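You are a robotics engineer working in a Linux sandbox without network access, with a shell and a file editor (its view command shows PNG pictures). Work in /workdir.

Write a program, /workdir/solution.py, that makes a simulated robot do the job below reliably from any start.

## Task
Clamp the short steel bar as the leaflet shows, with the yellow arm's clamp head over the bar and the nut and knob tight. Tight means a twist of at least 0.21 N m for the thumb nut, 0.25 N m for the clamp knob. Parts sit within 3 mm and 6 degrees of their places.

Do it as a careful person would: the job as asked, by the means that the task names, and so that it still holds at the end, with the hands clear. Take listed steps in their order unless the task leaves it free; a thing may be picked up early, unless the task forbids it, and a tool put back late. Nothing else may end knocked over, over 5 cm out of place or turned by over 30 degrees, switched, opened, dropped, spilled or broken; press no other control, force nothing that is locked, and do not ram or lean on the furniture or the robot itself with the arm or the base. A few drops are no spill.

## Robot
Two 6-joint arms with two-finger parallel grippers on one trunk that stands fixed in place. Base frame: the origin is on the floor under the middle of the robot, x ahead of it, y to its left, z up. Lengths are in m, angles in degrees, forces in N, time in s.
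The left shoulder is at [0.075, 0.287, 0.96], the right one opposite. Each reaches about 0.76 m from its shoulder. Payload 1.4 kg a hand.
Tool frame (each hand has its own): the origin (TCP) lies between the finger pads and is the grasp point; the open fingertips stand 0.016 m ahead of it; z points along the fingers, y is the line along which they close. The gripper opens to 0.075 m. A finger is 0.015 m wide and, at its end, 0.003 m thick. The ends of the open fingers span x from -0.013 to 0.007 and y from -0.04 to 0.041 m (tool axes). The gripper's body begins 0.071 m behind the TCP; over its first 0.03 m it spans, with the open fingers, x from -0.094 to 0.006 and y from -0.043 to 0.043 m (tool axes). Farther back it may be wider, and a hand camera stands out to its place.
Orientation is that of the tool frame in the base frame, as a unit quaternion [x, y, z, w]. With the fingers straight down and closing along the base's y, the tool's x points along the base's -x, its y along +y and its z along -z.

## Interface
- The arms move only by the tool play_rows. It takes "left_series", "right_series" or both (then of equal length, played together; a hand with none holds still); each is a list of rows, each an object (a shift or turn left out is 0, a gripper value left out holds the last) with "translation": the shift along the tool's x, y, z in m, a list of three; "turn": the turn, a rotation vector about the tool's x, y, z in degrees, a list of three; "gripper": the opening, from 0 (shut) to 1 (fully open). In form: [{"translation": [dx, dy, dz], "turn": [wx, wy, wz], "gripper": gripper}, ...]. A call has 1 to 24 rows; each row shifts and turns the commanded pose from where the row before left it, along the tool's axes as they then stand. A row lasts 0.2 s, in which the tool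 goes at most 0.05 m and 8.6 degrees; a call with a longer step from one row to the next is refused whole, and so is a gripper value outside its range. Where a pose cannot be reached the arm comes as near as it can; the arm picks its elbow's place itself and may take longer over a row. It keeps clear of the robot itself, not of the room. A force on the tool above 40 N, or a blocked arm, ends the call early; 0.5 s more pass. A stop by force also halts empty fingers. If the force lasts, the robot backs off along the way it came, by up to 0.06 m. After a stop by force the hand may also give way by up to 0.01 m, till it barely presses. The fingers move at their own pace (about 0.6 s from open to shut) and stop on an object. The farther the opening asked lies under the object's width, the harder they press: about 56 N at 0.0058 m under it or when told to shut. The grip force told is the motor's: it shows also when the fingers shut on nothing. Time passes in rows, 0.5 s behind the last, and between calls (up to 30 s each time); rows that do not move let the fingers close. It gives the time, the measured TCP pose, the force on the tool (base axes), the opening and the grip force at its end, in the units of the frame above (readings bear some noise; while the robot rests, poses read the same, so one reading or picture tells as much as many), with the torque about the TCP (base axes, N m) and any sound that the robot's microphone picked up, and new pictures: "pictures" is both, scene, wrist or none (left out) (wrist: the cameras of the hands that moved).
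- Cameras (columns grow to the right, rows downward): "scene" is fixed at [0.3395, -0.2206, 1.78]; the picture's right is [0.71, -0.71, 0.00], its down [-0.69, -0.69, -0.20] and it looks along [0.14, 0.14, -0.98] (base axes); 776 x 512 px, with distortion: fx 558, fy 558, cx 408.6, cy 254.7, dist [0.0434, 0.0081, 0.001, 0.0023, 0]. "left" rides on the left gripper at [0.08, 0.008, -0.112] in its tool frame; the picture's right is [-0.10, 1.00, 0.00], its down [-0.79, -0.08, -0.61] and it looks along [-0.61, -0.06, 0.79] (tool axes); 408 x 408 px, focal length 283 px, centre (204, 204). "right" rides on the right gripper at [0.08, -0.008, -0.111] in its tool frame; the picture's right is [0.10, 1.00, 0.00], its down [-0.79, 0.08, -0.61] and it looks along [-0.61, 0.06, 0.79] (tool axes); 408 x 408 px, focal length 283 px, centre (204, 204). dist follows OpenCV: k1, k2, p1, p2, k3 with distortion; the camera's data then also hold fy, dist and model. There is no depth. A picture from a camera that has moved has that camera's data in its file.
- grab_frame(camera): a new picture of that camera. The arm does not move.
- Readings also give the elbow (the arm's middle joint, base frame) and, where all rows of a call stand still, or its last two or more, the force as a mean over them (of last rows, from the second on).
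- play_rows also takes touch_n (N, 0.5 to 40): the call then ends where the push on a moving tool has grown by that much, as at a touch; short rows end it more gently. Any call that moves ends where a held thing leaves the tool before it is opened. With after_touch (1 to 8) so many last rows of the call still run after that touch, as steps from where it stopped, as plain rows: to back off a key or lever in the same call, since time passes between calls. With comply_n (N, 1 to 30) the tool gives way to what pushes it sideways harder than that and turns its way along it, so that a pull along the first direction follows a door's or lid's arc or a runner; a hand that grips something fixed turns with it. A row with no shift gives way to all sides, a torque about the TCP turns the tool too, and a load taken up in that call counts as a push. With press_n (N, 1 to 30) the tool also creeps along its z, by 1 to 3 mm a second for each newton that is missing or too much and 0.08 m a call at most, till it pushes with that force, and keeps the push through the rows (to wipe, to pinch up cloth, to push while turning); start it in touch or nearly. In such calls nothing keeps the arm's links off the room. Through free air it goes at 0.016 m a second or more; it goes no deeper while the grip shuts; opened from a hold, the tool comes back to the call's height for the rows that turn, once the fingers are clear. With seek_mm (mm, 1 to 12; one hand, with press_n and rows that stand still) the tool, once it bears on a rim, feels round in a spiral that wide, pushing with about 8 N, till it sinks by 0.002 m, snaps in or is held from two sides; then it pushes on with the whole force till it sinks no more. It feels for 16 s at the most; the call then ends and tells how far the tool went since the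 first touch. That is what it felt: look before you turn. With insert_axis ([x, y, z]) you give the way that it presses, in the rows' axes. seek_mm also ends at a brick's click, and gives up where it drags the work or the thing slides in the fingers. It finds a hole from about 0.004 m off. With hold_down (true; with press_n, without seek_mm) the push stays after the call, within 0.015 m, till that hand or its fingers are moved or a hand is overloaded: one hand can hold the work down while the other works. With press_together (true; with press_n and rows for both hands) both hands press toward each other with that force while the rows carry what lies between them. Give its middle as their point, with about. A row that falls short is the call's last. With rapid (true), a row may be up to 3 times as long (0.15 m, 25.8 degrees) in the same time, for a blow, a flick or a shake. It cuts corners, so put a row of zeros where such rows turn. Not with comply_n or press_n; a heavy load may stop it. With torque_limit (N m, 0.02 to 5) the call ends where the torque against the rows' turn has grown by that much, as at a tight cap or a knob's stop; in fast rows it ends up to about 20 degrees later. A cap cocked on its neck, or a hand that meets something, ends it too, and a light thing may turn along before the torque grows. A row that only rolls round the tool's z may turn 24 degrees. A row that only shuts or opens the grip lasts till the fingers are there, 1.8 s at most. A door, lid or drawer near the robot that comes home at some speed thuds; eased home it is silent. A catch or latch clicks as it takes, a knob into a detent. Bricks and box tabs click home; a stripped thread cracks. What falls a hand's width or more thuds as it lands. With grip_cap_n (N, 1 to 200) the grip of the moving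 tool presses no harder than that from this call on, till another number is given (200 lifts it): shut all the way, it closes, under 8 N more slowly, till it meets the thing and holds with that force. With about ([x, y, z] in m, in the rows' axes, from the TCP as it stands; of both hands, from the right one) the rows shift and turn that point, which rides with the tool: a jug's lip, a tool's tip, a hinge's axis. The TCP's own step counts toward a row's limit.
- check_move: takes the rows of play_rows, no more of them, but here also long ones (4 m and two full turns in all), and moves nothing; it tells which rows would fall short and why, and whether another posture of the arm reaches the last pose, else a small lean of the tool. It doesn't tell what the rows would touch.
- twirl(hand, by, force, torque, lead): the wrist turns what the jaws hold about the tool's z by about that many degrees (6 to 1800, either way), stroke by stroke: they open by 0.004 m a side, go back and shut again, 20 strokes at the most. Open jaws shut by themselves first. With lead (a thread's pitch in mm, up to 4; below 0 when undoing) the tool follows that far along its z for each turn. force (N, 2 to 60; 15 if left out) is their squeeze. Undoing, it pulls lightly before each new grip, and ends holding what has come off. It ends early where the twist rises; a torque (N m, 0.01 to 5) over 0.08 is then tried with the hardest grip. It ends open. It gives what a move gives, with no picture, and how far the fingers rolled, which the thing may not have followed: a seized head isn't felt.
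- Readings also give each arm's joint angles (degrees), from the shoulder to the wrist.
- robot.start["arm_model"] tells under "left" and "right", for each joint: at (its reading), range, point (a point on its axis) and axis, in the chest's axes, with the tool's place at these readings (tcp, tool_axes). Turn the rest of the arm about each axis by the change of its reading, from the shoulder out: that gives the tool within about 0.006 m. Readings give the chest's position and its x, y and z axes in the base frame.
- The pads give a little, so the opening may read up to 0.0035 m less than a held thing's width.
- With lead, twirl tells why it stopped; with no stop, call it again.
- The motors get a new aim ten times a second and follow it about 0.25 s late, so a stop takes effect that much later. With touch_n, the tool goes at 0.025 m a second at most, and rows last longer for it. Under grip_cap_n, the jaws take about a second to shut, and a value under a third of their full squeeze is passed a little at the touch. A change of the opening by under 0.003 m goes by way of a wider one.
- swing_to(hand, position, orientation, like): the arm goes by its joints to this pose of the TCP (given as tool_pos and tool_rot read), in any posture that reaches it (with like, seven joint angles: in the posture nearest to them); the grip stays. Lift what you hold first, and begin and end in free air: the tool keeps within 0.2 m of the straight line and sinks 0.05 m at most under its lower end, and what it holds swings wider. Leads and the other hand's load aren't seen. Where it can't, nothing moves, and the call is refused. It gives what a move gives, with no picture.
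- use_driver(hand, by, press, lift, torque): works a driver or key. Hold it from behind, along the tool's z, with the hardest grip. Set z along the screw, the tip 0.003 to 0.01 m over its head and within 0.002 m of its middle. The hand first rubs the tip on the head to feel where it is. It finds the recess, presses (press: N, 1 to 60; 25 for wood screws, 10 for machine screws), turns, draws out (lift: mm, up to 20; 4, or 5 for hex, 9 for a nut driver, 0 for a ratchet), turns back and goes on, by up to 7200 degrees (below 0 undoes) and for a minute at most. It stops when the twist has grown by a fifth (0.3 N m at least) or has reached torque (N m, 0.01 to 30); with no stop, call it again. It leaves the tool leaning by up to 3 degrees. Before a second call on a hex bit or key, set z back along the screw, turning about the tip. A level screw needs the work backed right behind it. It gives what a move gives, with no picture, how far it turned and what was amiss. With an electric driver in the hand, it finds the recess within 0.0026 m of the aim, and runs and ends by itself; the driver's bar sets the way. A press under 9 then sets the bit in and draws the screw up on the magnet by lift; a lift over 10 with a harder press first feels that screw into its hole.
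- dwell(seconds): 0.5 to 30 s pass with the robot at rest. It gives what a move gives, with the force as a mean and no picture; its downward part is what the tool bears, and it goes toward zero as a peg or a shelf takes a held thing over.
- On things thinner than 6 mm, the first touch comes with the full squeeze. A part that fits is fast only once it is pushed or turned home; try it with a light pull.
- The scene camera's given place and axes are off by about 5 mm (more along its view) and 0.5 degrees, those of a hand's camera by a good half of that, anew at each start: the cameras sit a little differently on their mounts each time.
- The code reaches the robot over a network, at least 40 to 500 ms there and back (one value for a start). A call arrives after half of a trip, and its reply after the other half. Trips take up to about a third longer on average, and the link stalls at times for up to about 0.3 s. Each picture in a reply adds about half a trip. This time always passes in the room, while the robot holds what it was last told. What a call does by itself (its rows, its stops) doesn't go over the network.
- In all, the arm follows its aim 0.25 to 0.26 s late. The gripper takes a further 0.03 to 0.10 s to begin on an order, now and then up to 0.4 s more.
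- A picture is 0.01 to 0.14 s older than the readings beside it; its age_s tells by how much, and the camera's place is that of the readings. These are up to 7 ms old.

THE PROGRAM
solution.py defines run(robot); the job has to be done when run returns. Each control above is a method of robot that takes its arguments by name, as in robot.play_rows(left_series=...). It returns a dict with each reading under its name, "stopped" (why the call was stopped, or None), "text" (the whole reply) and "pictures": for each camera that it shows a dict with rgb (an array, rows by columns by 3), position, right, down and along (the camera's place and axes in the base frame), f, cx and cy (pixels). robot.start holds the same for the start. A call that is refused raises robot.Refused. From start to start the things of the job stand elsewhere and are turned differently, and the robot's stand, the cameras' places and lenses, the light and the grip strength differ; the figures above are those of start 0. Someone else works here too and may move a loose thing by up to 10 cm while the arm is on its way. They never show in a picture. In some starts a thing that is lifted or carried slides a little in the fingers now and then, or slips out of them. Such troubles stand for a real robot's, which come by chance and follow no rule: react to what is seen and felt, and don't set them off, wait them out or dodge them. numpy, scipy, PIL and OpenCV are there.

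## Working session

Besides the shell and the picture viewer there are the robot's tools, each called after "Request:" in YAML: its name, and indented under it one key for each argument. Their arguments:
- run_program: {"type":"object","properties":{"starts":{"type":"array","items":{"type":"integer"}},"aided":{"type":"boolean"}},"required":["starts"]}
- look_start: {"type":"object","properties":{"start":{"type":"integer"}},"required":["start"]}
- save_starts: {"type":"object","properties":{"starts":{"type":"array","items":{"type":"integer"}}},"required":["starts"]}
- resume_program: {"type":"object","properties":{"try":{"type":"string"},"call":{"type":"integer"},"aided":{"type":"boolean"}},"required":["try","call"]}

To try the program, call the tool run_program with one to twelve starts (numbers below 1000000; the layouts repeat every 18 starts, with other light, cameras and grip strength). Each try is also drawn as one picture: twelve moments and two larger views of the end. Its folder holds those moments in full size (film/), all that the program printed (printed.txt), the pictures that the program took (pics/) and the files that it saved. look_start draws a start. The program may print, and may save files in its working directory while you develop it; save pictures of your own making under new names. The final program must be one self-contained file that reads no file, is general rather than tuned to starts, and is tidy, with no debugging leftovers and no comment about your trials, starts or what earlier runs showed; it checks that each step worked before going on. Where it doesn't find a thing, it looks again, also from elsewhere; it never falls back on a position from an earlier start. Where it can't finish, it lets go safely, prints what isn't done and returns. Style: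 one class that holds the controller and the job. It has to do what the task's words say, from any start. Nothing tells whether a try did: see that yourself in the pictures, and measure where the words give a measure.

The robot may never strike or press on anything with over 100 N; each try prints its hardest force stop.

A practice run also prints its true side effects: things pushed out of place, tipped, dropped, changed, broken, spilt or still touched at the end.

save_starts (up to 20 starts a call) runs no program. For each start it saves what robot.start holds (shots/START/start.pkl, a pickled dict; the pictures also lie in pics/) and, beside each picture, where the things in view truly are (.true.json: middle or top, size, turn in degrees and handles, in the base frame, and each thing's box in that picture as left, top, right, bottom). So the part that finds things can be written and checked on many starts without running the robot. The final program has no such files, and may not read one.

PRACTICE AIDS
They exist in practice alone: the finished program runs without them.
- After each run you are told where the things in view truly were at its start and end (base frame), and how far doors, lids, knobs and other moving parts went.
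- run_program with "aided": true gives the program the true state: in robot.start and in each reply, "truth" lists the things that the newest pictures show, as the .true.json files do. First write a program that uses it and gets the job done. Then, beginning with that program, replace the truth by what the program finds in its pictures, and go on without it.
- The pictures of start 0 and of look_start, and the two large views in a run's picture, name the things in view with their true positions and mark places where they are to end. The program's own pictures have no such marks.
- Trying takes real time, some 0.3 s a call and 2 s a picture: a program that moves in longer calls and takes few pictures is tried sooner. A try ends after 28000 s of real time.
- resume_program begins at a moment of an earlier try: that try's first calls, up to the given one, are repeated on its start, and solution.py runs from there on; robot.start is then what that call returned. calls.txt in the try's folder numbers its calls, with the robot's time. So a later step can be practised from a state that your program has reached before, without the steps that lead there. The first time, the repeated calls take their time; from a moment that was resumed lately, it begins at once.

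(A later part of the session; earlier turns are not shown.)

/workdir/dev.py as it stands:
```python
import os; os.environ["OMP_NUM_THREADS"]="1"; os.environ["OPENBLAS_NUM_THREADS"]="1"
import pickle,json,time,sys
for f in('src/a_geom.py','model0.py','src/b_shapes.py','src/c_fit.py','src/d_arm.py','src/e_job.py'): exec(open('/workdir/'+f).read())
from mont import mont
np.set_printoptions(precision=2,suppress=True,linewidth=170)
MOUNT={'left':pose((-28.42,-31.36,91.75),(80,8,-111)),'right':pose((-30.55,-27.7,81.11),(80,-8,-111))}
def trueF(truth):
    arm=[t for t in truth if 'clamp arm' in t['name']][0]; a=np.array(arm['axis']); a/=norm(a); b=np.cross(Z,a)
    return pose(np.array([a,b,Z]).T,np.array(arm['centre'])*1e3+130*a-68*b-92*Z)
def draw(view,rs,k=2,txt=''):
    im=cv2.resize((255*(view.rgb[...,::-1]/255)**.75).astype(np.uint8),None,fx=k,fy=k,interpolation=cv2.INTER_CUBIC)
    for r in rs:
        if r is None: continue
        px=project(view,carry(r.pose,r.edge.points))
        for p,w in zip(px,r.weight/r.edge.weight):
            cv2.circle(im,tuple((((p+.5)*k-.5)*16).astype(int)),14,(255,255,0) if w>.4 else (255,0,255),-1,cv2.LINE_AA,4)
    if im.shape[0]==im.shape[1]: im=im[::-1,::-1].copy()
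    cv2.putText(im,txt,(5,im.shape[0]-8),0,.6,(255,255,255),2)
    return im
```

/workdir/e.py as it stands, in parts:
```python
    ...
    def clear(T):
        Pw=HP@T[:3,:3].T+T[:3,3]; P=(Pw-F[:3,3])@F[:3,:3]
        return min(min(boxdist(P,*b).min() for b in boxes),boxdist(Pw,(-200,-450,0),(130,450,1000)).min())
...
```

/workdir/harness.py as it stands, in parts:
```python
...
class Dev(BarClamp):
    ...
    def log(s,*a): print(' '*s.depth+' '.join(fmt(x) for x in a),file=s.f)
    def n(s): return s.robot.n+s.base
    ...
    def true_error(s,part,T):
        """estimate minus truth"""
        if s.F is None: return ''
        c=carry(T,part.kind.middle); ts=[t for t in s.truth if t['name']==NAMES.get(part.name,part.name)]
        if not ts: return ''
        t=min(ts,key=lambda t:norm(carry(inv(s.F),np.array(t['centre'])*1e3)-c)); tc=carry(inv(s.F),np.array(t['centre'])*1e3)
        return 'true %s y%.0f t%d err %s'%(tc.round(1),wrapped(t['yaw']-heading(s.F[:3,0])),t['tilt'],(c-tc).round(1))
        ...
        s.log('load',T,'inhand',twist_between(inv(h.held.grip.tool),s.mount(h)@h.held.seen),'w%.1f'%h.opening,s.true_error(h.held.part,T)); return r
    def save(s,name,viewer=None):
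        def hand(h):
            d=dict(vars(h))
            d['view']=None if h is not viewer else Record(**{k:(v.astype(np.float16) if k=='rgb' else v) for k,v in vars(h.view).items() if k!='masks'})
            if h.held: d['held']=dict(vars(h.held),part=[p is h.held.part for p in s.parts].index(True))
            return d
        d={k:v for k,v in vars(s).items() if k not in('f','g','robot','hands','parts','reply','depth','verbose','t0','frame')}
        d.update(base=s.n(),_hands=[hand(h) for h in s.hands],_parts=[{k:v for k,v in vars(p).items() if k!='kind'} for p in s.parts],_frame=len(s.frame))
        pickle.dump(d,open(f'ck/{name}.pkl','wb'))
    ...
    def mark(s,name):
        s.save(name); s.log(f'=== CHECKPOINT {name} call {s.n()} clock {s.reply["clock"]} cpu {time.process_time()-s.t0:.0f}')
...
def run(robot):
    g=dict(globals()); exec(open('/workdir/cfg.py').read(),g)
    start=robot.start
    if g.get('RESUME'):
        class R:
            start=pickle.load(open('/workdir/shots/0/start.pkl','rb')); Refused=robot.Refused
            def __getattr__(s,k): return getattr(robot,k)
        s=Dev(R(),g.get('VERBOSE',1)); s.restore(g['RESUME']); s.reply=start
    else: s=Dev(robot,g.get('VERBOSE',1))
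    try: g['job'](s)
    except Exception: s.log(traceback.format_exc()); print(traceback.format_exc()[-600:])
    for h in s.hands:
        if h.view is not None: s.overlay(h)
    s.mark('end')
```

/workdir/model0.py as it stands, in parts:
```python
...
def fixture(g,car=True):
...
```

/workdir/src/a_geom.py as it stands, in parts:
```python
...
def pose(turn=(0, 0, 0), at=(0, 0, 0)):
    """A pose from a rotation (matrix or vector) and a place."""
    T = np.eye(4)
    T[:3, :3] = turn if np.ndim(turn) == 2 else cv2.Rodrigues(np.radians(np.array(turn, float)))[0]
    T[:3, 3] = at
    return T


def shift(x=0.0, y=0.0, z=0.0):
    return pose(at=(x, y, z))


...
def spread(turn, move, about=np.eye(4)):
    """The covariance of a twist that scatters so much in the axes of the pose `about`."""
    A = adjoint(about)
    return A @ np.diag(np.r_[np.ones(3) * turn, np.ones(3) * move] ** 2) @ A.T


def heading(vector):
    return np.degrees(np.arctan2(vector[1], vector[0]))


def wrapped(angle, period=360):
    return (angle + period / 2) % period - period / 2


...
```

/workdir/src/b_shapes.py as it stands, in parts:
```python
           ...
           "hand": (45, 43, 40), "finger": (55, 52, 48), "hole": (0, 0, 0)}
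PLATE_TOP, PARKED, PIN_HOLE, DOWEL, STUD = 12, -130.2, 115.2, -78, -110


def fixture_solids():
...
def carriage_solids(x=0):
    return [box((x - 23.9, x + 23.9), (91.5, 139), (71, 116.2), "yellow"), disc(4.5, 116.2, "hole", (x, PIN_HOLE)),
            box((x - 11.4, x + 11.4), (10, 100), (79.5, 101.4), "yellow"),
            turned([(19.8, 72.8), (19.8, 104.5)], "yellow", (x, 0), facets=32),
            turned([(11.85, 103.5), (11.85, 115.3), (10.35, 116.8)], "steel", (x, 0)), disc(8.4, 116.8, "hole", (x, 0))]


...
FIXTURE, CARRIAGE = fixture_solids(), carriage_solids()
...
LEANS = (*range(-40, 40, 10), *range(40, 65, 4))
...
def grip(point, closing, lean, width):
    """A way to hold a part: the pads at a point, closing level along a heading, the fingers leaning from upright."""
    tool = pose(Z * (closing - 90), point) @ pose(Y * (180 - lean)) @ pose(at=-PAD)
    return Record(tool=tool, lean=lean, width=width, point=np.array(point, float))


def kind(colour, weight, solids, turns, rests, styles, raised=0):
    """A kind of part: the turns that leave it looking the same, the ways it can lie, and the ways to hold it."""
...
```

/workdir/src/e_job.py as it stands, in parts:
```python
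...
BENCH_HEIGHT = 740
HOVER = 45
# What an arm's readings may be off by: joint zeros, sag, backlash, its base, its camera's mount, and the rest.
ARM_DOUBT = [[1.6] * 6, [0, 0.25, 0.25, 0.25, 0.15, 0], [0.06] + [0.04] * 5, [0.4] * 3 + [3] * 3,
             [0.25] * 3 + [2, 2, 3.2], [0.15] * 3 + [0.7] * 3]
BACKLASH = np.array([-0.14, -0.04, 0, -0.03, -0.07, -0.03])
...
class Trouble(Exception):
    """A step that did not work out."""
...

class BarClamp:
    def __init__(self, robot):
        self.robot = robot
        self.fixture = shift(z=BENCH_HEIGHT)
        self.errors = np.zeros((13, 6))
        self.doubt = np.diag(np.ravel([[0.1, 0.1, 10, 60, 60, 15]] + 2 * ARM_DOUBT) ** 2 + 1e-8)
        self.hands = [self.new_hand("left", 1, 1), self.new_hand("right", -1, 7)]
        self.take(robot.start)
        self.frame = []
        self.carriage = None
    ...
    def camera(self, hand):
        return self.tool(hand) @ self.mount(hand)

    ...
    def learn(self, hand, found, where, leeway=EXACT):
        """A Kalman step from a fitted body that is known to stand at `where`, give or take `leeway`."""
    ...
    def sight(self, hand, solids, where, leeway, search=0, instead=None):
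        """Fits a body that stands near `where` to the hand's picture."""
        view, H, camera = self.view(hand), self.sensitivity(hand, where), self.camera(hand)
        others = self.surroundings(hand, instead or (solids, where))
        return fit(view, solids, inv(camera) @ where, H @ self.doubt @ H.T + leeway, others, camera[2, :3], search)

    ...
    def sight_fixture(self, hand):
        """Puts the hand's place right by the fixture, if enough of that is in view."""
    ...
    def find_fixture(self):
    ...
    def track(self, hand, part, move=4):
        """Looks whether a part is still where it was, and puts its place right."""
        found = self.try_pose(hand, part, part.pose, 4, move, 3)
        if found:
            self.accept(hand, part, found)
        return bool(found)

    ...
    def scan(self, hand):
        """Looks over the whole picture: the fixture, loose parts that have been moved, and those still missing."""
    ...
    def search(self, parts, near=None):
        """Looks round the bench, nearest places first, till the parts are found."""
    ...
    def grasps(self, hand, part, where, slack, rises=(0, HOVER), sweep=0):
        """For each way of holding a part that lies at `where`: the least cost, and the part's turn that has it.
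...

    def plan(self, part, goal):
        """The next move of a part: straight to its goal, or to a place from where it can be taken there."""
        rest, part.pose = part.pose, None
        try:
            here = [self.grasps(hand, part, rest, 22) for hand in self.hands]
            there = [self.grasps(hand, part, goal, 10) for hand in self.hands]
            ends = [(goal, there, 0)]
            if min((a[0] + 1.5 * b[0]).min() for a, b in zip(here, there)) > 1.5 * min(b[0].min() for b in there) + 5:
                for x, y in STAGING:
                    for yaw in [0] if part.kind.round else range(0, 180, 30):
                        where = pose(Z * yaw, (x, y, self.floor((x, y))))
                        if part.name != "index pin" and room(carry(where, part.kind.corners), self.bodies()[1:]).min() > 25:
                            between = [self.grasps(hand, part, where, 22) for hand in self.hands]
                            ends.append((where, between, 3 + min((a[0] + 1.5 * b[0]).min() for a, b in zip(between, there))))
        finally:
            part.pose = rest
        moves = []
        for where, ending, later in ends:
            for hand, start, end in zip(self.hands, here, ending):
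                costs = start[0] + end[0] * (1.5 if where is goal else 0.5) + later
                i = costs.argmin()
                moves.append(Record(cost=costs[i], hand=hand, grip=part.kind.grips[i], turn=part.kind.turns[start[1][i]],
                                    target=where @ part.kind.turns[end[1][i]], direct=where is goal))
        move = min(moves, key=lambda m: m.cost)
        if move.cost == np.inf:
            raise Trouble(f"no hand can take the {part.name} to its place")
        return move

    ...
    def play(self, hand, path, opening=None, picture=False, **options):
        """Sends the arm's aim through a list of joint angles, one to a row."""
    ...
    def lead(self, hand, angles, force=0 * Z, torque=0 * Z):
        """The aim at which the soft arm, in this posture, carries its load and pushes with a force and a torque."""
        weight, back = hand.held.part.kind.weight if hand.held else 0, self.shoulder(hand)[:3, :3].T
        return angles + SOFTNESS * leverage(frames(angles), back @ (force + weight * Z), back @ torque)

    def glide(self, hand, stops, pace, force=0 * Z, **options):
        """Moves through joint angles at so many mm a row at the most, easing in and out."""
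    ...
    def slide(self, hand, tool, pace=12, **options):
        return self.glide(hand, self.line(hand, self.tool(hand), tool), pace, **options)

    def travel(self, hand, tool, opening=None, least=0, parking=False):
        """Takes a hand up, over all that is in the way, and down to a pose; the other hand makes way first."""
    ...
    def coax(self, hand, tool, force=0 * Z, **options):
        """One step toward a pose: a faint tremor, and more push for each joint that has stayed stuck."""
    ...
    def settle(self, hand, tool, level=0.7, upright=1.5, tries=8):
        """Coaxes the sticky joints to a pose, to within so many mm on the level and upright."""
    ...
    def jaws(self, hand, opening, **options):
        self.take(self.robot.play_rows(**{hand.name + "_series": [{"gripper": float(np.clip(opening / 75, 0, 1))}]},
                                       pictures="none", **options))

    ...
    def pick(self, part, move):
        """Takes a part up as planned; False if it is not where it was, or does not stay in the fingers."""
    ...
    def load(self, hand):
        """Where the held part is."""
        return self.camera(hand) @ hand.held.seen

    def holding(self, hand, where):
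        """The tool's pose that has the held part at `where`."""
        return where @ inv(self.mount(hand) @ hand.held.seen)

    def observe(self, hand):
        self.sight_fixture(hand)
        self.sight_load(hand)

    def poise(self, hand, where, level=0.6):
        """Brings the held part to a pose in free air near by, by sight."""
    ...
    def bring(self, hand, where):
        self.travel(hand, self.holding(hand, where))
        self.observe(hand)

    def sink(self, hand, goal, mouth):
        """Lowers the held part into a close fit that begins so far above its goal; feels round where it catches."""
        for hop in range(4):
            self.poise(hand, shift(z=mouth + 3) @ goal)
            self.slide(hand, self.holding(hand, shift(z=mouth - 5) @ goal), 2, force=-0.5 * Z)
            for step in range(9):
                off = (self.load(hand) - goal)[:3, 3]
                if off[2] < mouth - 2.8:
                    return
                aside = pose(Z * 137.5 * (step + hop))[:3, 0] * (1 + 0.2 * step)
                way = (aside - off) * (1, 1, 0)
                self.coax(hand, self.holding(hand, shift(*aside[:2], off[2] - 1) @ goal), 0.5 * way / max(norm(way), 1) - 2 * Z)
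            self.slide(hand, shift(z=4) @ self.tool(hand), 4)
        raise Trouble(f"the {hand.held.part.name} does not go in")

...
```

View /workdir/v/a.png

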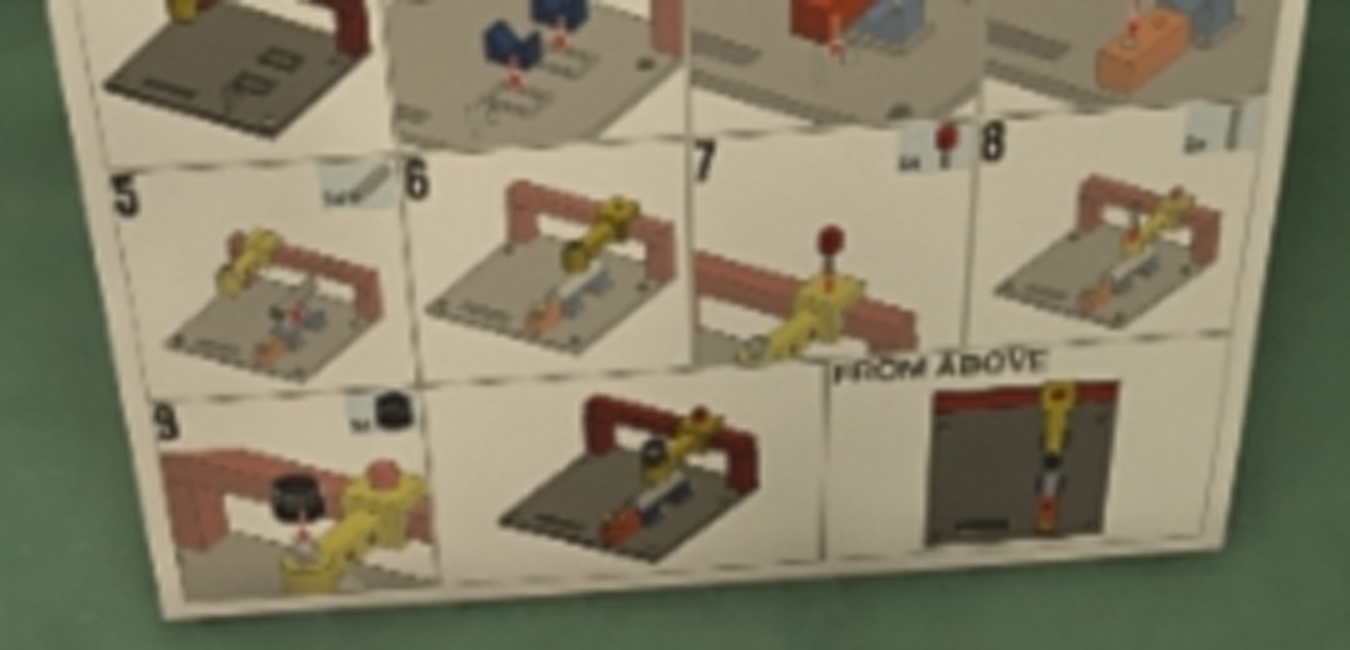

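```bash
cd /workdir && cp -r src /tmp/src_bak1 && python3 - <<'EOF'
s=open('src/e_job.py').read()
i=s.index('    def sink(self, hand, goal, mouth):')
new='''    def nudge(self, hand, goal, aside, press):
        """Presses the held part down lightly and urges it toward a point beside the goal's axis."""
        off = (self.load(hand) - goal)[:3, 3]
        way = (aside - off) * (1, 1, 0)
        self.coax(hand, self.holding(hand, shift(*aside[:2], off[2] - 1) @ goal), 0.5 * way / max(norm(way), 1) - press * Z)

    def height(self, hand, goal):
        return (self.load(hand) - goal)[2, 3]

    def sink(self, hand, goal, mouth):
        """Lowers the held part into a close fit that begins so far above its goal; feels round where it catches."""
        for hop in range(4):
            self.poise(hand, shift(z=mouth + 3) @ goal)
            self.slide(hand, self.holding(hand, shift(z=mouth - 5) @ goal), 2, force=-0.5 * Z)
            for step in range(9):
                if self.height(hand, goal) < mouth - 2.8:
                    return
                self.nudge(hand, goal, pose(Z * 137.5 * (step + hop))[:3, 0] * (1 + 0.2 * step), 2)
            self.slide(hand, shift(z=4) @ self.tool(hand), 4)
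        raise Stuck(f"the {hand.held.part.name} does not go in")

    def bear(self, hand, goal):
        """Takes the held part the last of the way down."""
        self.slide(hand, self.holding(hand, shift(z=-2) @ goal), 3, force=-0.5 * Z)
        for push in (1, 2, 3, 4):
            if self.height(hand, goal) > 1:
                self.coax(hand, self.holding(hand, goal), -push * Z)
        self.observe(hand)

    def set_down(self, hand, goal):
        self.bring(hand, shift(z=22) @ goal)
        self.poise(hand, shift(z=4) @ goal, 1)
        self.bear(hand, goal)

    def insert(self, hand, goal, mouths, drop=0):
        """Takes the held part through the mouths of its fits to its goal, or to where it can drop the last bit."""
        self.bring(hand, shift(z=mouths[0] + 22) @ goal)
        for mouth in mouths:
            self.sink(hand, goal, mouth)
        self.bear(hand, shift(z=drop) @ goal)
        if self.height(hand, goal) > drop + 2.5:
            raise Stuck(f"the {hand.held.part.name} does not go home")

    def lay_bar(self, hand, goal):
        """Brings the bar down beside the end stop, then along to it, and into the vees."""
        self.bring(hand, shift(0, 4, 30) @ goal)
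        self.poise(hand, shift(0, 4, 4) @ goal, 1)
        self.poise(hand, shift(z=3) @ goal)
        self.bear(hand, goal)

    def release(self, hand):
        """Eases the arm, opens the fingers and lifts them clear."""
        held, hand.held = hand.held, None
        held.part.pose = self.camera(hand) @ held.seen
        self.let_go(hand, held.grip.width + 18)

    def let_go(self, hand, opening):
        self.play(hand, [hand.angles])
        self.jaws(hand, opening)
        self.slide(hand, shift(z=HOVER) @ self.tool(hand), picture=True)
        self.sight_fixture(hand)

    def reach(self, hand, tool, opening):
        """Brings the open fingers down round a thing that is fast on the fixture."""
        self.travel(hand, shift(z=HOVER) @ tool, opening)
        self.sight_fixture(hand)
        self.slide(hand, shift(z=14) @ tool)
        self.settle(hand, shift(z=12) @ tool, 2.5, 3)
        self.sight_fixture(hand)
        self.slide(hand, shift(z=2) @ tool, picture=True)

    def gauge(self, hand, solids, where, axis):
        """The pose of a thing that can only have moved along one axis; as it was, if the thing is not made out."""
        self.sight_fixture(hand)
        leeway = spread((0.3, 0.3, 0.01), 0.4 + 1.6 * axis)
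        found = self.sight(hand, solids, where, leeway, 3)
        if not found or found.share < 0.25:
            return where
        self.learn(hand, found, where, leeway)
        return pose(at=axis * (self.camera(hand) @ found.pose - where)[:3, 3]) @ where

    # ------------------------------------------------------------ screwing

    def swing(self, hand, axis, tool, angle, **options):
        """Turns the hand about the upright axis of a pose, till it stands so many degrees clockwise from `tool`."""
        now = wrapped(-heading((self.tool(hand) @ inv(tool))[:3, 0]) - 90) + 90
        angles = np.linspace(now, angle, 2 + int(abs(angle - now) / 10))[1:]
        return self.glide(hand, [self.angles(hand, axis @ pose(Z * -a) @ inv(axis) @ tool) for a in angles], 30, **options)

    def start_thread(self, hand, goal):
        """Sets the held nut or knob on the top of its thread and turns it till a light pull no longer lifts it."""
        self.bring(hand, shift(z=30) @ goal)
        for attempt in range(4):
            self.poise(hand, shift(z=2.5) @ goal)
            for step in range(7):
                if self.height(hand, goal) > -1.2:
                    self.nudge(hand, goal, pose(Z * 137.5 * step)[:3, 0] * 0.6 * attempt, 1.5)
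            tool = self.holding(hand, shift(z=self.height(hand, goal)) @ goal)
            self.swing(hand, goal, tool, FIRST_STROKE, force=-1.5 * Z)
            before = self.tool(hand)
            self.play(hand, [self.lead(hand, hand.angles, 3.5 * Z)] * 3)
            if (self.tool(hand) - before)[2, 3] < 1.5:
                return self.play(hand, [self.angles(hand, before)])
            self.swing(hand, goal, shift(z=8) @ tool, 0)
            self.observe(hand)
        raise Stuck(f"the {hand.held.part.name} does not take on its thread")

    def stroke_plan(self, part):
        """The hand, its grip and the angle that suit best for turning a part on its thread."""
        options = []
        for hand in self.hands:
            for sweep in (40, 60, 90, 120, 150, 160):
                costs, turns = self.grasps(hand, part, part.pose, 20, (0, -9), sweep)
                i = costs.argmin()
                options.append(Record(cost=costs[i] + 300 / sweep + hand.parked, hand=hand, sweep=sweep,
                                      width=part.kind.grips[i].width, tool=part.kind.turns[turns[i]] @ part.kind.grips[i].tool))
        best = min(options, key=lambda o: o.cost)
        if best.cost == np.inf:
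            raise Trouble(f"no hand can turn the {part.name}")
        return best

    def cinch(self, hand):
        """Twists harder and harder till the wrist has twice felt the full torque."""
        felt = 0
        for torque in np.arange(0.4, 1.45, 0.1):
            if not self.play(hand, [self.lead(hand, hand.angles, torque=-torque * Z)] * 3):
                return False
            felt = felt + 1 if self.reply[hand.name + "_moment"][2] > TIGHT else 0
            if felt == 2:
                return True
        return False

    def tighten(self, part, seat):
        """Runs a part down its thread stroke by stroke, and cinches it on its seat."""
        stroke, snug = self.stroke_plan(part), False
        hand, opening = stroke.hand, stroke.width + 20
        self.reach(hand, part.pose @ stroke.tool, opening)
        for _ in range(4500 // stroke.sweep):
            part.pose = self.gauge(hand, part.kind.solids, part.pose, Z)
            tool = part.pose @ stroke.tool
            self.settle(hand, tool, 2, 1.5, 3)
            self.jaws(hand, 0, grip_cap_n=200 if snug else 15)
            if snug and self.cinch(hand):
                self.let_go(hand, opening)
                if abs(part.pose[2, 3] - seat) > 2.5:
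                    raise Trouble(f"the {part.name} is tight before it has reached its seat")
                return
            snug = not snug and not self.swing(hand, part.pose, tool, stroke.sweep, force=-0.5 * Z, torque_limit=0.2)
            self.jaws(hand, opening, grip_cap_n=200)
            self.swing(hand, part.pose, tool, 0, picture=True)
        raise Trouble(f"the {part.name} does not get tight")

    # ------------------------------------------------------------ the job

    def install(self, part, goal, put, *how, sweep=0):
        """Fetches a part and puts it at its goal; begins again where it is lost, dropped or badly seated."""
        for _ in range(8):
            self.search([part], part.last)
            move = self.plan(part, goal, sweep)
            hand = move.hand
            try:
                if not self.pick(part, move):
                    continue
                if move.direct:
                    put(hand, move.target, *how)
                else:
                    self.set_down(hand, move.target)
            except Dropped:
                self.scan(hand)
                continue
            self.release(hand)
            part.pose = move.target
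            if self.track(hand, part) and move.direct:
                part.seated, part.pose = True, move.target
                return
        raise Trouble(f"the {part.name} is not in its place")

    def screw_on(self, part, top, seat):
        self.install(part, top, self.start_thread, sweep=FIRST_STROKE)
        self.tighten(part, seat)

    def slide_arm(self):
        """Takes the yellow arm by its beam and slides it between the white marks."""
        tools = np.array([grip(HANDLE, closing, lean, 23).tool for closing in (0, 180) for lean in LEANS])
        self.frame, costs = FIXTURE, 0
        for x in (0, self.station / 2, self.station):
            self.carriage = shift(x)
            costs += np.array([self.costs(hand, shift(x) @ tools, 45, rises=(0, HOVER)) for hand in self.hands])
        side, best = np.unravel_index(costs.argmin(), costs.shape)
        hand = self.hands[side]
        self.reach(hand, self.carriage @ tools[best], 45)
        self.carriage = self.gauge(hand, CARRIAGE, self.carriage, X)
        self.settle(hand, self.carriage @ tools[best], 1.5, 2)
        self.jaws(hand, 0)
        for step in range(14):
            off, before = self.carriage[0, 3], self.tool(hand)
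            if abs(off) < 0.4:
                break
            if abs(off) > 12:
                self.slide(hand, shift(-off - 4 * np.sign(off)) @ tools[best] if False else shift(-4) @ tools[best], 8)
            else:
                self.coax(hand, shift(-off) @ before)
            self.carriage = shift((self.tool(hand) - before)[0, 3]) @ self.carriage
            self.carriage = self.gauge(hand, CARRIAGE, self.carriage, X)
        self.let_go(hand, 45)
        self.station, self.carriage = self.gauge(hand, CARRIAGE, self.carriage, X)[0, 3], None
        self.frame = FIXTURE + carriage_solids(self.station)
'''
s=s[:i]+new
s=s.replace('''class BarClamp:
    def __init__''','''class Stuck(Trouble):
    """A part that is still in the fingers does not go where it belongs."""


class BarClamp:
    def __init__''')
s=s.replace("HOVER = 45\n","HOVER = 45\nFIRST_STROKE = 80\nTIGHT = 0.48  # N m as the wrist reads it, with its own friction\n")
s=s.replace("def plan(self, part, goal):","def plan(self, part, goal, sweep=0):").replace("there = [self.grasps(hand, part, goal, 10) for","there = [self.grasps(hand, part, goal, 10, sweep=sweep) for")
s=s.replace("shift(-off - 4 * np.sign(off)) @ tools[best] if False else shift(-4) @ tools[best]","shift(-4) @ tools[best]")
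open('src/e_job.py','w').write(s)
b=open('src/b_shapes.py').read()
b=b.replace("PLATE_TOP, PARKED, PIN_HOLE, DOWEL, STUD = 12, -130.2, 115.2, -78, -110\n","PLATE_TOP, PARKED, PIN_HOLE, DOWEL, STUD = 12, -130.2, 115.2, -78, -110\nHANDLE = (0, 55, 92)\n")
open('src/b_shapes.py','w').write(b)
h=open('harness.py').read()
h=h.replace("'lose'}","'lose','nudge','height','swing'}")
h=h.replace("    def save(s,name,viewer=None):","""    def gauge(s,h,solids,where,axis):
        r=super().gauge(h,solids,where,axis); t=''
        if solids is CARRIAGE: t=[round(x['now']*1e3-130,2) for x in s.truth if 'clamp arm' in x['name']]
        else: t=s.true_error([p for p in s.parts if p.kind.solids is solids][0],r)
        s.log(f'gauge @{s.n()}',where[:3,3],'->',r[:3,3],'MISSED' if r is where else '',t); return r
    def save(s,name,viewer=None):""").replace("'nudge',","'nudge','gauge',")
open('harness.py','w').write(h)
EOF
cat > cfg.py <<'EOF'
START=int(os.getcwd().split('start')[-1])
def job(s):
    P=s.part
    s.find_fixture()
    for part,y in zip(s.parts[:2],(38,-38)):
        s.install(part,shift(0,y,12),s.insert,[4.5]); s.mark(f'block{y}')
    if START in (1,7):
        s.install(P('end stop'),shift(0,-94,12),s.insert,[35,14]); s.mark('stop')
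        s.screw_on(P('thumb nut'),shift(0,STUD,47),38.3); s.mark('nut')
    s.install(P('steel bar'),shift(0,-1.5,29.7),s.lay_bar); s.mark('bar')
    s.slide_arm(); s.mark('arm')
    s.install(P('index pin'),shift(s.station,PIN_HOLE,86.2),s.insert,[30,17.8]); s.mark('pin')
    s.install(P('ram'),shift(s.station,0,54.7),s.insert,[62],8); s.mark('ram')
    s.screw_on(P('clamp knob'),shift(s.station,0,116.8),107); s.mark('knob')
EOF
python3 -c "import harness"; cat runs/025_start1/solution.py; grep -n "def job" -A12 runs/025_start1/out.txt | head; head -30 runs/025_start1/out.txt | cut -c1-160
```

```text
import sys; sys.path.insert(0,'/workdir')
from harness import run
>find_fixture @0
 fix fit(0.63 282) tool moved [-22.   -6.7   1.9]
<find_fixture None 3.4s
>search [vee block,vee block,end stop,thumb nut] @0
 >look_at [-310    0    0] 340 skip=0 @0
     #1 head pan, tilt: [28.0, 61.4]
    travel @1 right <104.5 -462.3 274.8 y-159 t7> True
   #2 head pan, tilt: [28.0, 61.4]
  travel @2 left <-328.9 -18.9 212.2 y-150 t0> True
    fix fit(0.60 177) tool moved [-1.8 -1.2  0.1]
    = steel bar <-243.8 10.1 7.7 y-0 t0> sh0.36 cov0.98 sc2.71 true [-244.6   10.    20. ] y0 t4 err [0.7 0.1 0.2]
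    = vee block <-293.5 -90.4 0.0 y158 t0> sh0.66 cov0.96 sc2.51 true [-293.3  -89.7   15. ] y-22 t0 err [-0.1 -0.7  0.2]
    = vee block <-378.2 97.9 0.0 y131 t0> sh0.64 cov0.86 sc2.40 true [-378.2   98.4   15. ] y-49 t0 err [-0.  -0.5  0.2]
 <look_at left 2.5s
 >look_at [200   0   0] 340 skip=0 @2
     #3 head pan, tilt: [28.0, 61.4]
    travel @3 left <-468.1 96.7 286.0 y-108 t11> True
   #4 head pan, tilt: [28.0, 61.4]
  travel @4 right <128.6 -107.1 171.2 y-120 t30> True
    fix fit(0.68 113) tool moved [10.2  0.7  9. ]
    = holder <186.0 0.6 0.0 y0 t0> sh0.75 cov0.87 sc2.54 
    = clamp knob <132.9 113.0 0.0 y0 t0> sh0.55 cov0.92 sc2.46 true [131.6 111.8  14. ] y-16 t0 err [ 1.3  1.1 -0.3]
    = ram <216.2 0.9 0.0 y0 t0> sh0.37 cov0.42 sc0.00 true [214.4   0.8  36. ] y0 t0 err [1.9 0.1 0. ]
    = index pin <156.0 0.9 2.0 y0 t0> sh0.59 cov0.92 sc0.00 true [154.3   0.1  27. ] y0 t0 err [1.8 0.8 0. ]
 <look_at right 1.5s
 >look_at [-60   0   0] 340 skip=0 @4
   #5 head pan, tilt: [28.0, 61.4]
  travel @5 right <-77.5 -95.5 190.9 y-96 t20> True
    fix fit(0.61 336) tool moved [-2.2  4.8 -0.7]
 <look_at right 1.0s
```

Request:
run_program:
  starts: [7,0,6,8]
  aided: true

```text
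start 7: the program ran to its end; ended at 201 s after 82 calls; force stops 0; side effects: none; picture: runs/031_start7/film.png
truly, at the start (base frame, m): vee block middle [0.209, 0.087, 0.755], turned 5.0 degrees; vee block middle [0.237, 0.184, 0.755], turned 96.0 degrees; end stop middle [0.322, 0.238, 0.753], turned -64.0 degrees; short steel bar middle [0.326, 0.148, 0.76], turned -45.0 degrees; index pin middle [0.601, -0.141, 0.767], turned -45.0 degrees; small ram middle [0.644, -0.184, 0.776], turned -45.0 degrees; thumb nut middle [0.695, -0.137, 0.748], turned 82.0 degrees; clamp knob middle [0.522, -0.234, 0.754], turned -55.0 degrees; small clamp arm middle [0.447, 0.108, 0.832], slid to 0.0 (shut 0.0, open 0.164); leaflet middle [0.589, 0.274, 0.873], turned -52.0 degrees
truly, at the end (base frame, m): vee block middle [0.209, 0.087, 0.755], turned 5.0 degrees; vee block middle [0.518, -0.005, 0.767], turned -45.0 degrees; end stop middle [0.322, 0.238, 0.753], turned -64.0 degrees; short steel bar middle [0.326, 0.148, 0.76], turned -45.0 degrees; index pin middle [0.601, -0.141, 0.767], turned -45.0 degrees; small ram middle [0.644, -0.184, 0.776], turned -45.0 degrees; thumb nut middle [0.695, -0.137, 0.748], turned 82.0 degrees; clamp knob middle [0.522, -0.234, 0.754], turned -55.0 degrees; small clamp arm middle [0.447, 0.108, 0.832], slid to 0.0 (shut 0.0, open 0.164); leaflet middle [0.589, 0.274, 0.873], turned -52.0 degrees
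truly, parts that move: small clamp arm slides from 0 (shut) to 164 (open) mm: 0 at the start, 0 to 0 on the way, 0 at the end
Traceback (most recent call last):
  File "/workdir/harness.py", line 144, in run
    try: g['job'](s)
         ~~~~~~~~^^^
  File "<string>", line 6, in job
  File "/workdir/harness.py", line 117, in g
    try: r=f(s,*a,**k)
           ~^^^^^^^^^^
  File "<string>", line 798, in install
dev.Trouble: the vee block is not in its place

start 0: the program ran to its end; ended at 450 s after 252 calls; force stops 0; side effects: none; picture: runs/031_start0/film.png
truly, at the start (base frame, m): vee block middle [0.281, 0.017, 0.755], turned 48.0 degrees; vee block middle [0.231, 0.169, 0.755], turned -17.0 degrees; end stop middle [0.43, 0.236, 0.753], turned -115.0 degrees; short steel bar middle [0.361, 0.113, 0.76], turned -45.0 degrees; index pin middle [0.636, -0.177, 0.767], turned -45.0 degrees; small ram middle [0.679, -0.219, 0.776], turned -45.0 degrees; thumb nut middle [0.588, -0.274, 0.748], turned -10.0 degrees; clamp knob middle [0.67, -0.344, 0.754], turned -77.0 degrees; small clamp arm middle [0.483, 0.073, 0.832], slid to 0.0 (shut 0.0, open 0.164)
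truly, at the end (base frame, m): vee block middle [0.554, -0.04, 0.767], turned -45.0 degrees; vee block middle [0.5, -0.094, 0.767], turned 135.0 degrees; end stop middle [0.43, 0.236, 0.753], turned -115.0 degrees; short steel bar middle [0.526, -0.068, 0.783], turned -45.0 degrees; index pin middle [0.607, 0.014, 0.851], turned -25.0 degrees; small ram middle [0.526, -0.066, 0.831], turned -6.0 degrees; thumb nut middle [0.588, -0.274, 0.748], turned -10.0 degrees; clamp knob middle [0.67, -0.344, 0.754], turned -77.0 degrees; small clamp arm middle [0.574, -0.019, 0.832], slid to 0.1292 (shut 0.0, open 0.164); shaft collar middle [0.155, 0.488, 0.748], turned -45.0 degrees; leaflet middle [0.77, 0.179, 0.873], turned -41.0 degrees
truly, parts that move: small clamp arm slides from 0 (shut) to 164 (open) mm: 0 at the start, 0 to 129.3 on the way, 129.2 at the end; flat parts box right back ear turns from 90 (shut) to 0 (open) degrees: 0 at the start, 0 to 0 on the way, 0 at the end; flat parts box right lid wing turns from 90 (shut) to 0 (open) degrees: 0 at the start, 0 to 0 on the way, 0 at the end; flat parts box right side turns from 90 (shut) to 0 (open) degrees: 0 at the start, 0 to 0 on the way, 0 at the end
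Traceback (most recent call last):
  File "/workdir/harness.py", line 144, in run
    try: g['job'](s)
         ~~~~~~~~^^^
  File "<string>", line 13, in job
  File "/workdir/harness.py", line 117, in g
    try: r=f(s,*a,**k)
           ~^^^^^^^^^^
  File "<string>", line 780, in install
  File "/workdir/harness.py", line 117, in g
    try: r=f(s,*a,**k)
           ~^^^^^^^^^^
  File "<string>", line 357, in search
dev.Trouble: not found: ram

start 6: the program ran to its end; ended at 389 s after 263 calls; force stops 0; side effects: cl pin is still touched; picture: runs/031_start6/film.png
truly, at the start (base frame, m): vee block middle [0.229, 0.135, 0.755], turned 22.0 degrees; vee block middle [0.381, 0.255, 0.755], turned -44.0 degrees; end stop middle [0.32, 0.312, 0.753], turned -50.0 degrees; short steel bar middle [0.326, 0.148, 0.76], turned -45.0 degrees; index pin middle [0.601, -0.141, 0.767], turned -45.0 degrees; small ram middle [0.644, -0.184, 0.776], turned -45.0 degrees; thumb nut middle [0.523, -0.185, 0.748], turned 153.0 degrees; clamp knob middle [0.688, -0.262, 0.754], turned 59.0 degrees; small clamp arm middle [0.447, 0.108, 0.832], slid to 0.0 (shut 0.0, open 0.164); leaflet middle [0.657, 0.298, 0.873], turned -55.0 degrees
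truly, at the end (base frame, m): vee block middle [0.518, -0.005, 0.767], turned -45.0 degrees; vee block middle [0.465, -0.058, 0.767], turned -45.0 degrees; short steel bar middle [0.49, -0.033, 0.783], turned -45.0 degrees; index pin middle [0.563, 0.058, 0.872], turned -24.0 degrees; small ram middle [0.644, -0.184, 0.776], turned -45.0 degrees; thumb nut middle [0.523, -0.185, 0.748], turned 153.0 degrees; clamp knob middle [0.688, -0.262, 0.754], turned 59.0 degrees; small clamp arm middle [0.53, 0.025, 0.832], slid to 0.1168 (shut 0.0, open 0.164); leaflet middle [0.657, 0.298, 0.873], turned -55.0 degrees; flat parts box right lid wing middle [0.057, 0.648, 0.741], turned to 0.0 degrees (shut 90.0, open 0.0)
truly, parts that move: small clamp arm slides from 0 (shut) to 164 (open) mm: 0 at the start, 0 to 116.8 on the way, 116.8 at the end; flat parts box right lid wing turns from 90 (shut) to 0 (open) degrees: 0 at the start, 0 to 0 on the way, 0 at the end
Traceback (most recent call last):
  File "/workdir/harness.py", line 144, in run
    try: g['job'](s)
         ~~~~~~~~^^^
  File "<string>", line 12, in job
  File "/workdir/harness.py", line 117, in g
    try: r=f(s,*a,**k)
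           ~^^^^^^^^^^
  File "<string>", line 787, in install
  File "/workdir/harness.py", line 117, in g
    try: r=f(s,*a,**k)
           ~^^^^^^^^^^
  File "<string>", line 661, in insert
  File "/workdir/harness.py", line 117, in g
    try: r=f(s,*a,**k)
           ~^^^^^^^^^^
  File "<string>", line 642, in sink
dev.Stuck: the index pin does not go in

start 8: the program ran to its end; ended at 243 s after 143 calls; force stops 0; side effects: cl vee0 is still touched; picture: runs/031_start8/film.png
truly, at the start (base frame, m): vee block middle [0.265, 0.106, 0.755], turned -46.0 degrees; vee block middle [0.487, 0.31, 0.755], turned 127.0 degrees; end stop middle [0.277, 0.332, 0.753], turned 66.0 degrees; short steel bar middle [0.361, 0.183, 0.76], turned -45.0 degrees; index pin middle [0.636, -0.106, 0.767], turned -45.0 degrees; small ram middle [0.679, -0.148, 0.776], turned -45.0 degrees; thumb nut middle [0.498, -0.202, 0.748], turned 131.0 degrees; clamp knob middle [0.636, -0.253, 0.754], turned -14.0 degrees; small clamp arm middle [0.483, 0.143, 0.832], slid to 0.0 (shut 0.0, open 0.164)
truly, at the end (base frame, m): vee block middle [0.499, -0.023, 0.773], turned 135.0 degrees; vee block middle [0.554, 0.031, 0.767], turned 135.0 degrees; end stop middle [0.277, 0.332, 0.753], turned 66.0 degrees; short steel bar middle [0.361, 0.183, 0.76], turned -45.0 degrees; index pin middle [0.636, -0.106, 0.767], turned -45.0 degrees; small ram middle [0.679, -0.148, 0.776], turned -45.0 degrees; thumb nut middle [0.498, -0.202, 0.748], turned 131.0 degrees; clamp knob middle [0.636, -0.253, 0.754], turned -14.0 degrees; small clamp arm middle [0.483, 0.143, 0.832], slid to 0.0 (shut 0.0, open 0.164); shaft collar middle [0.156, 0.559, 0.748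], turned -45.0 degrees; leaflet middle [0.677, 0.349, 0.873], turned -47.0 degrees; flat parts box right back ear middle [0.043, 0.62, 0.741], turned to 0.0 degrees (shut 90.0, open 0.0); flat parts box right side middle [-0.015, 0.562, 0.741], turned to 0.0 degrees (shut 90.0, open 0.0); flat parts box right lid wing middle [0.093, 0.684, 0.741], turned to 0.0 degrees (shut 90.0, open 0.0)
truly, parts that move: small clamp arm slides from 0 (shut) to 164 (open) mm: 0 at the start, 0 to 0 on the way, 0 at the end; flat parts box right side turns from 90 (shut) to 0 (open) degrees: 0 at the start, 0 to 0 on the way, 0 at the end; flat parts box right lid wing turns from 90 (shut) to 0 (open) degrees: 0 at the start, 0 to 0 on the way, 0 at the end; flat parts box right back ear turns from 90 (shut) to 0 (open) degrees: 0 at the start, 0 to 0 on the way, 0 at the end
Traceback (most recent call last):
  File "/workdir/harness.py", line 144, in run
    try: g['job'](s)
         ~~~~~~~~^^^
  File "<string>", line 6, in job
  File "/workdir/harness.py", line 117, in g
    try: r=f(s,*a,**k)
           ~^^^^^^^^^^
  File "<string>", line 787, in install
  File "/workdir/harness.py", line 117, in g
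    try: r=f(s,*a,**k)
           ~^^^^^^^^^^
  File "<string>", line 661, in insert
  File "/workdir/harness.py", line 117, in g
    try: r=f(s,*a,**k)
           ~^^^^^^^^^^
  File "<string>", line 642, in sink
dev.Stuck: the vee block does not go in
```

```bash
cd /workdir && sed -i 's/print(traceback.format_exc()\[-600:\])/print(traceback.format_exc().strip().split("\\n")[-1][:200])/' harness.py; D=runs/031_start7 W=170 ./o "CHECKPOINT block38" 45
```

```text
runs/031_start7
=== CHECKPOINT block38 call 59 clock 116.1 cpu 24
>install vee block <0.0 -38.0 12.0 y0 t0> fn [4.50] @59
 >search [vee block] None @59
 >plan vee block <0.0 -38.0 12.0 y0 t0> 0 @59
 <plan move(right lean-10 w25 cost3.1 to<0.0 -38.0 12.0 y180 t0> direct) 0.2s
 >pick vee block move(right lean-10 w25 cost3.1 to<0.0 -38.0 12.0 y180 t0> direct) @59
  travel @60 right <-293.2 -127.3 66.1 y-130 t10> True
   sight_fixture False @60 0.0s
  track vee block False @60 0.3s
 <pick False 1.4s
 >search [vee block] [-284.2 -116.5    0. ] @61
  >look_at [-284.2 -116.5    0. ] 340 skip=0 @61
   travel @62 right <-266.5 -176.7 205.0 y-66 t10> True
     fix fit(0.64 161) tool moved [-0.5 -1.  -0.9]
     = vee block <-284.0 -115.9 0.0 y50 t0> sh0.64 cov0.97 sc2.55 true [-283.4 -115.1   15. ] y50 t0 err [-0.6 -0.7  0.2]
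  <look_at right 1.3s
 >plan vee block <0.0 -38.0 12.0 y0 t0> 0 @62
 <plan move(right lean-10 w25 cost3.1 to<0.0 -38.0 12.0 y180 t0> direct) 0.1s
 >pick vee block move(right lean-10 w25 cost3.1 to<0.0 -38.0 12.0 y180 t0> direct) @62
  travel @63 right <-293.1 -126.7 66.1 y-130 t10> True
   sight_fixture False @63 0.1s
  track vee block False @63 0.3s
 <pick False 1.1s
 >search [vee block] [-284.  -115.9    0. ] @64
  >look_at [-284.  -115.9    0. ] 340 skip=0 @64
   travel @65 right <-266.3 -176.1 205.0 y-66 t10> True
     fix fit(0.66 175) tool moved [-0.4  0.  -0.4]
     = vee block <-284.0 -115.9 0.0 y50 t0> sh0.65 cov0.93 sc2.54 true [-283.4 -115.1   15. ] y50 t0 err [-0.6 -0.8  0.2]
  <look_at right 1.4s
 >plan vee block <0.0 -38.0 12.0 y0 t0> 0 @65
 <plan move(right lean-10 w25 cost3.1 to<0.0 -38.0 12.0 y180 t0> direct) 0.2s
 >pick vee block move(right lean-10 w25 cost3.1 to<0.0 -38.0 12.0 y180 t0> direct) @65
  travel @66 right <-293.0 -126.7 66.1 y-130 t10> True
   sight_fixture False @66 0.1s
  track vee block False @66 0.4s
 <pick False 1.5s
 >search [vee block] [-284.  -115.9    0. ] @67
  >look_at [-284.  -115.9    0. ] 340 skip=0 @67
   travel @68 right <-266.3 -176.1 205.0 y-66 t10> True
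     fix fit(0.66 172) tool moved [-0.2 -0.3 -0.1]
     = vee block <-284.0 -115.9 0.0 y50 t0> sh0.64 cov0.93 sc2.51 true [-283.4 -115.1   15. ] y50 t0 err [-0.6 -0.7  0.2]
  <look_at right 1.2s
 >plan vee block <0.0 -38.0 12.0 y0 t0> 0 @68
 <plan move(right lean-10 w25 cost3.1 to<0.0 -38.0 12.0 y180 t0> direct) 0.3s
 >pick vee block move(right lean-10 w25 cost3.1 to<0.0 -38.0 12.0 y180 t0> direct) @68
```

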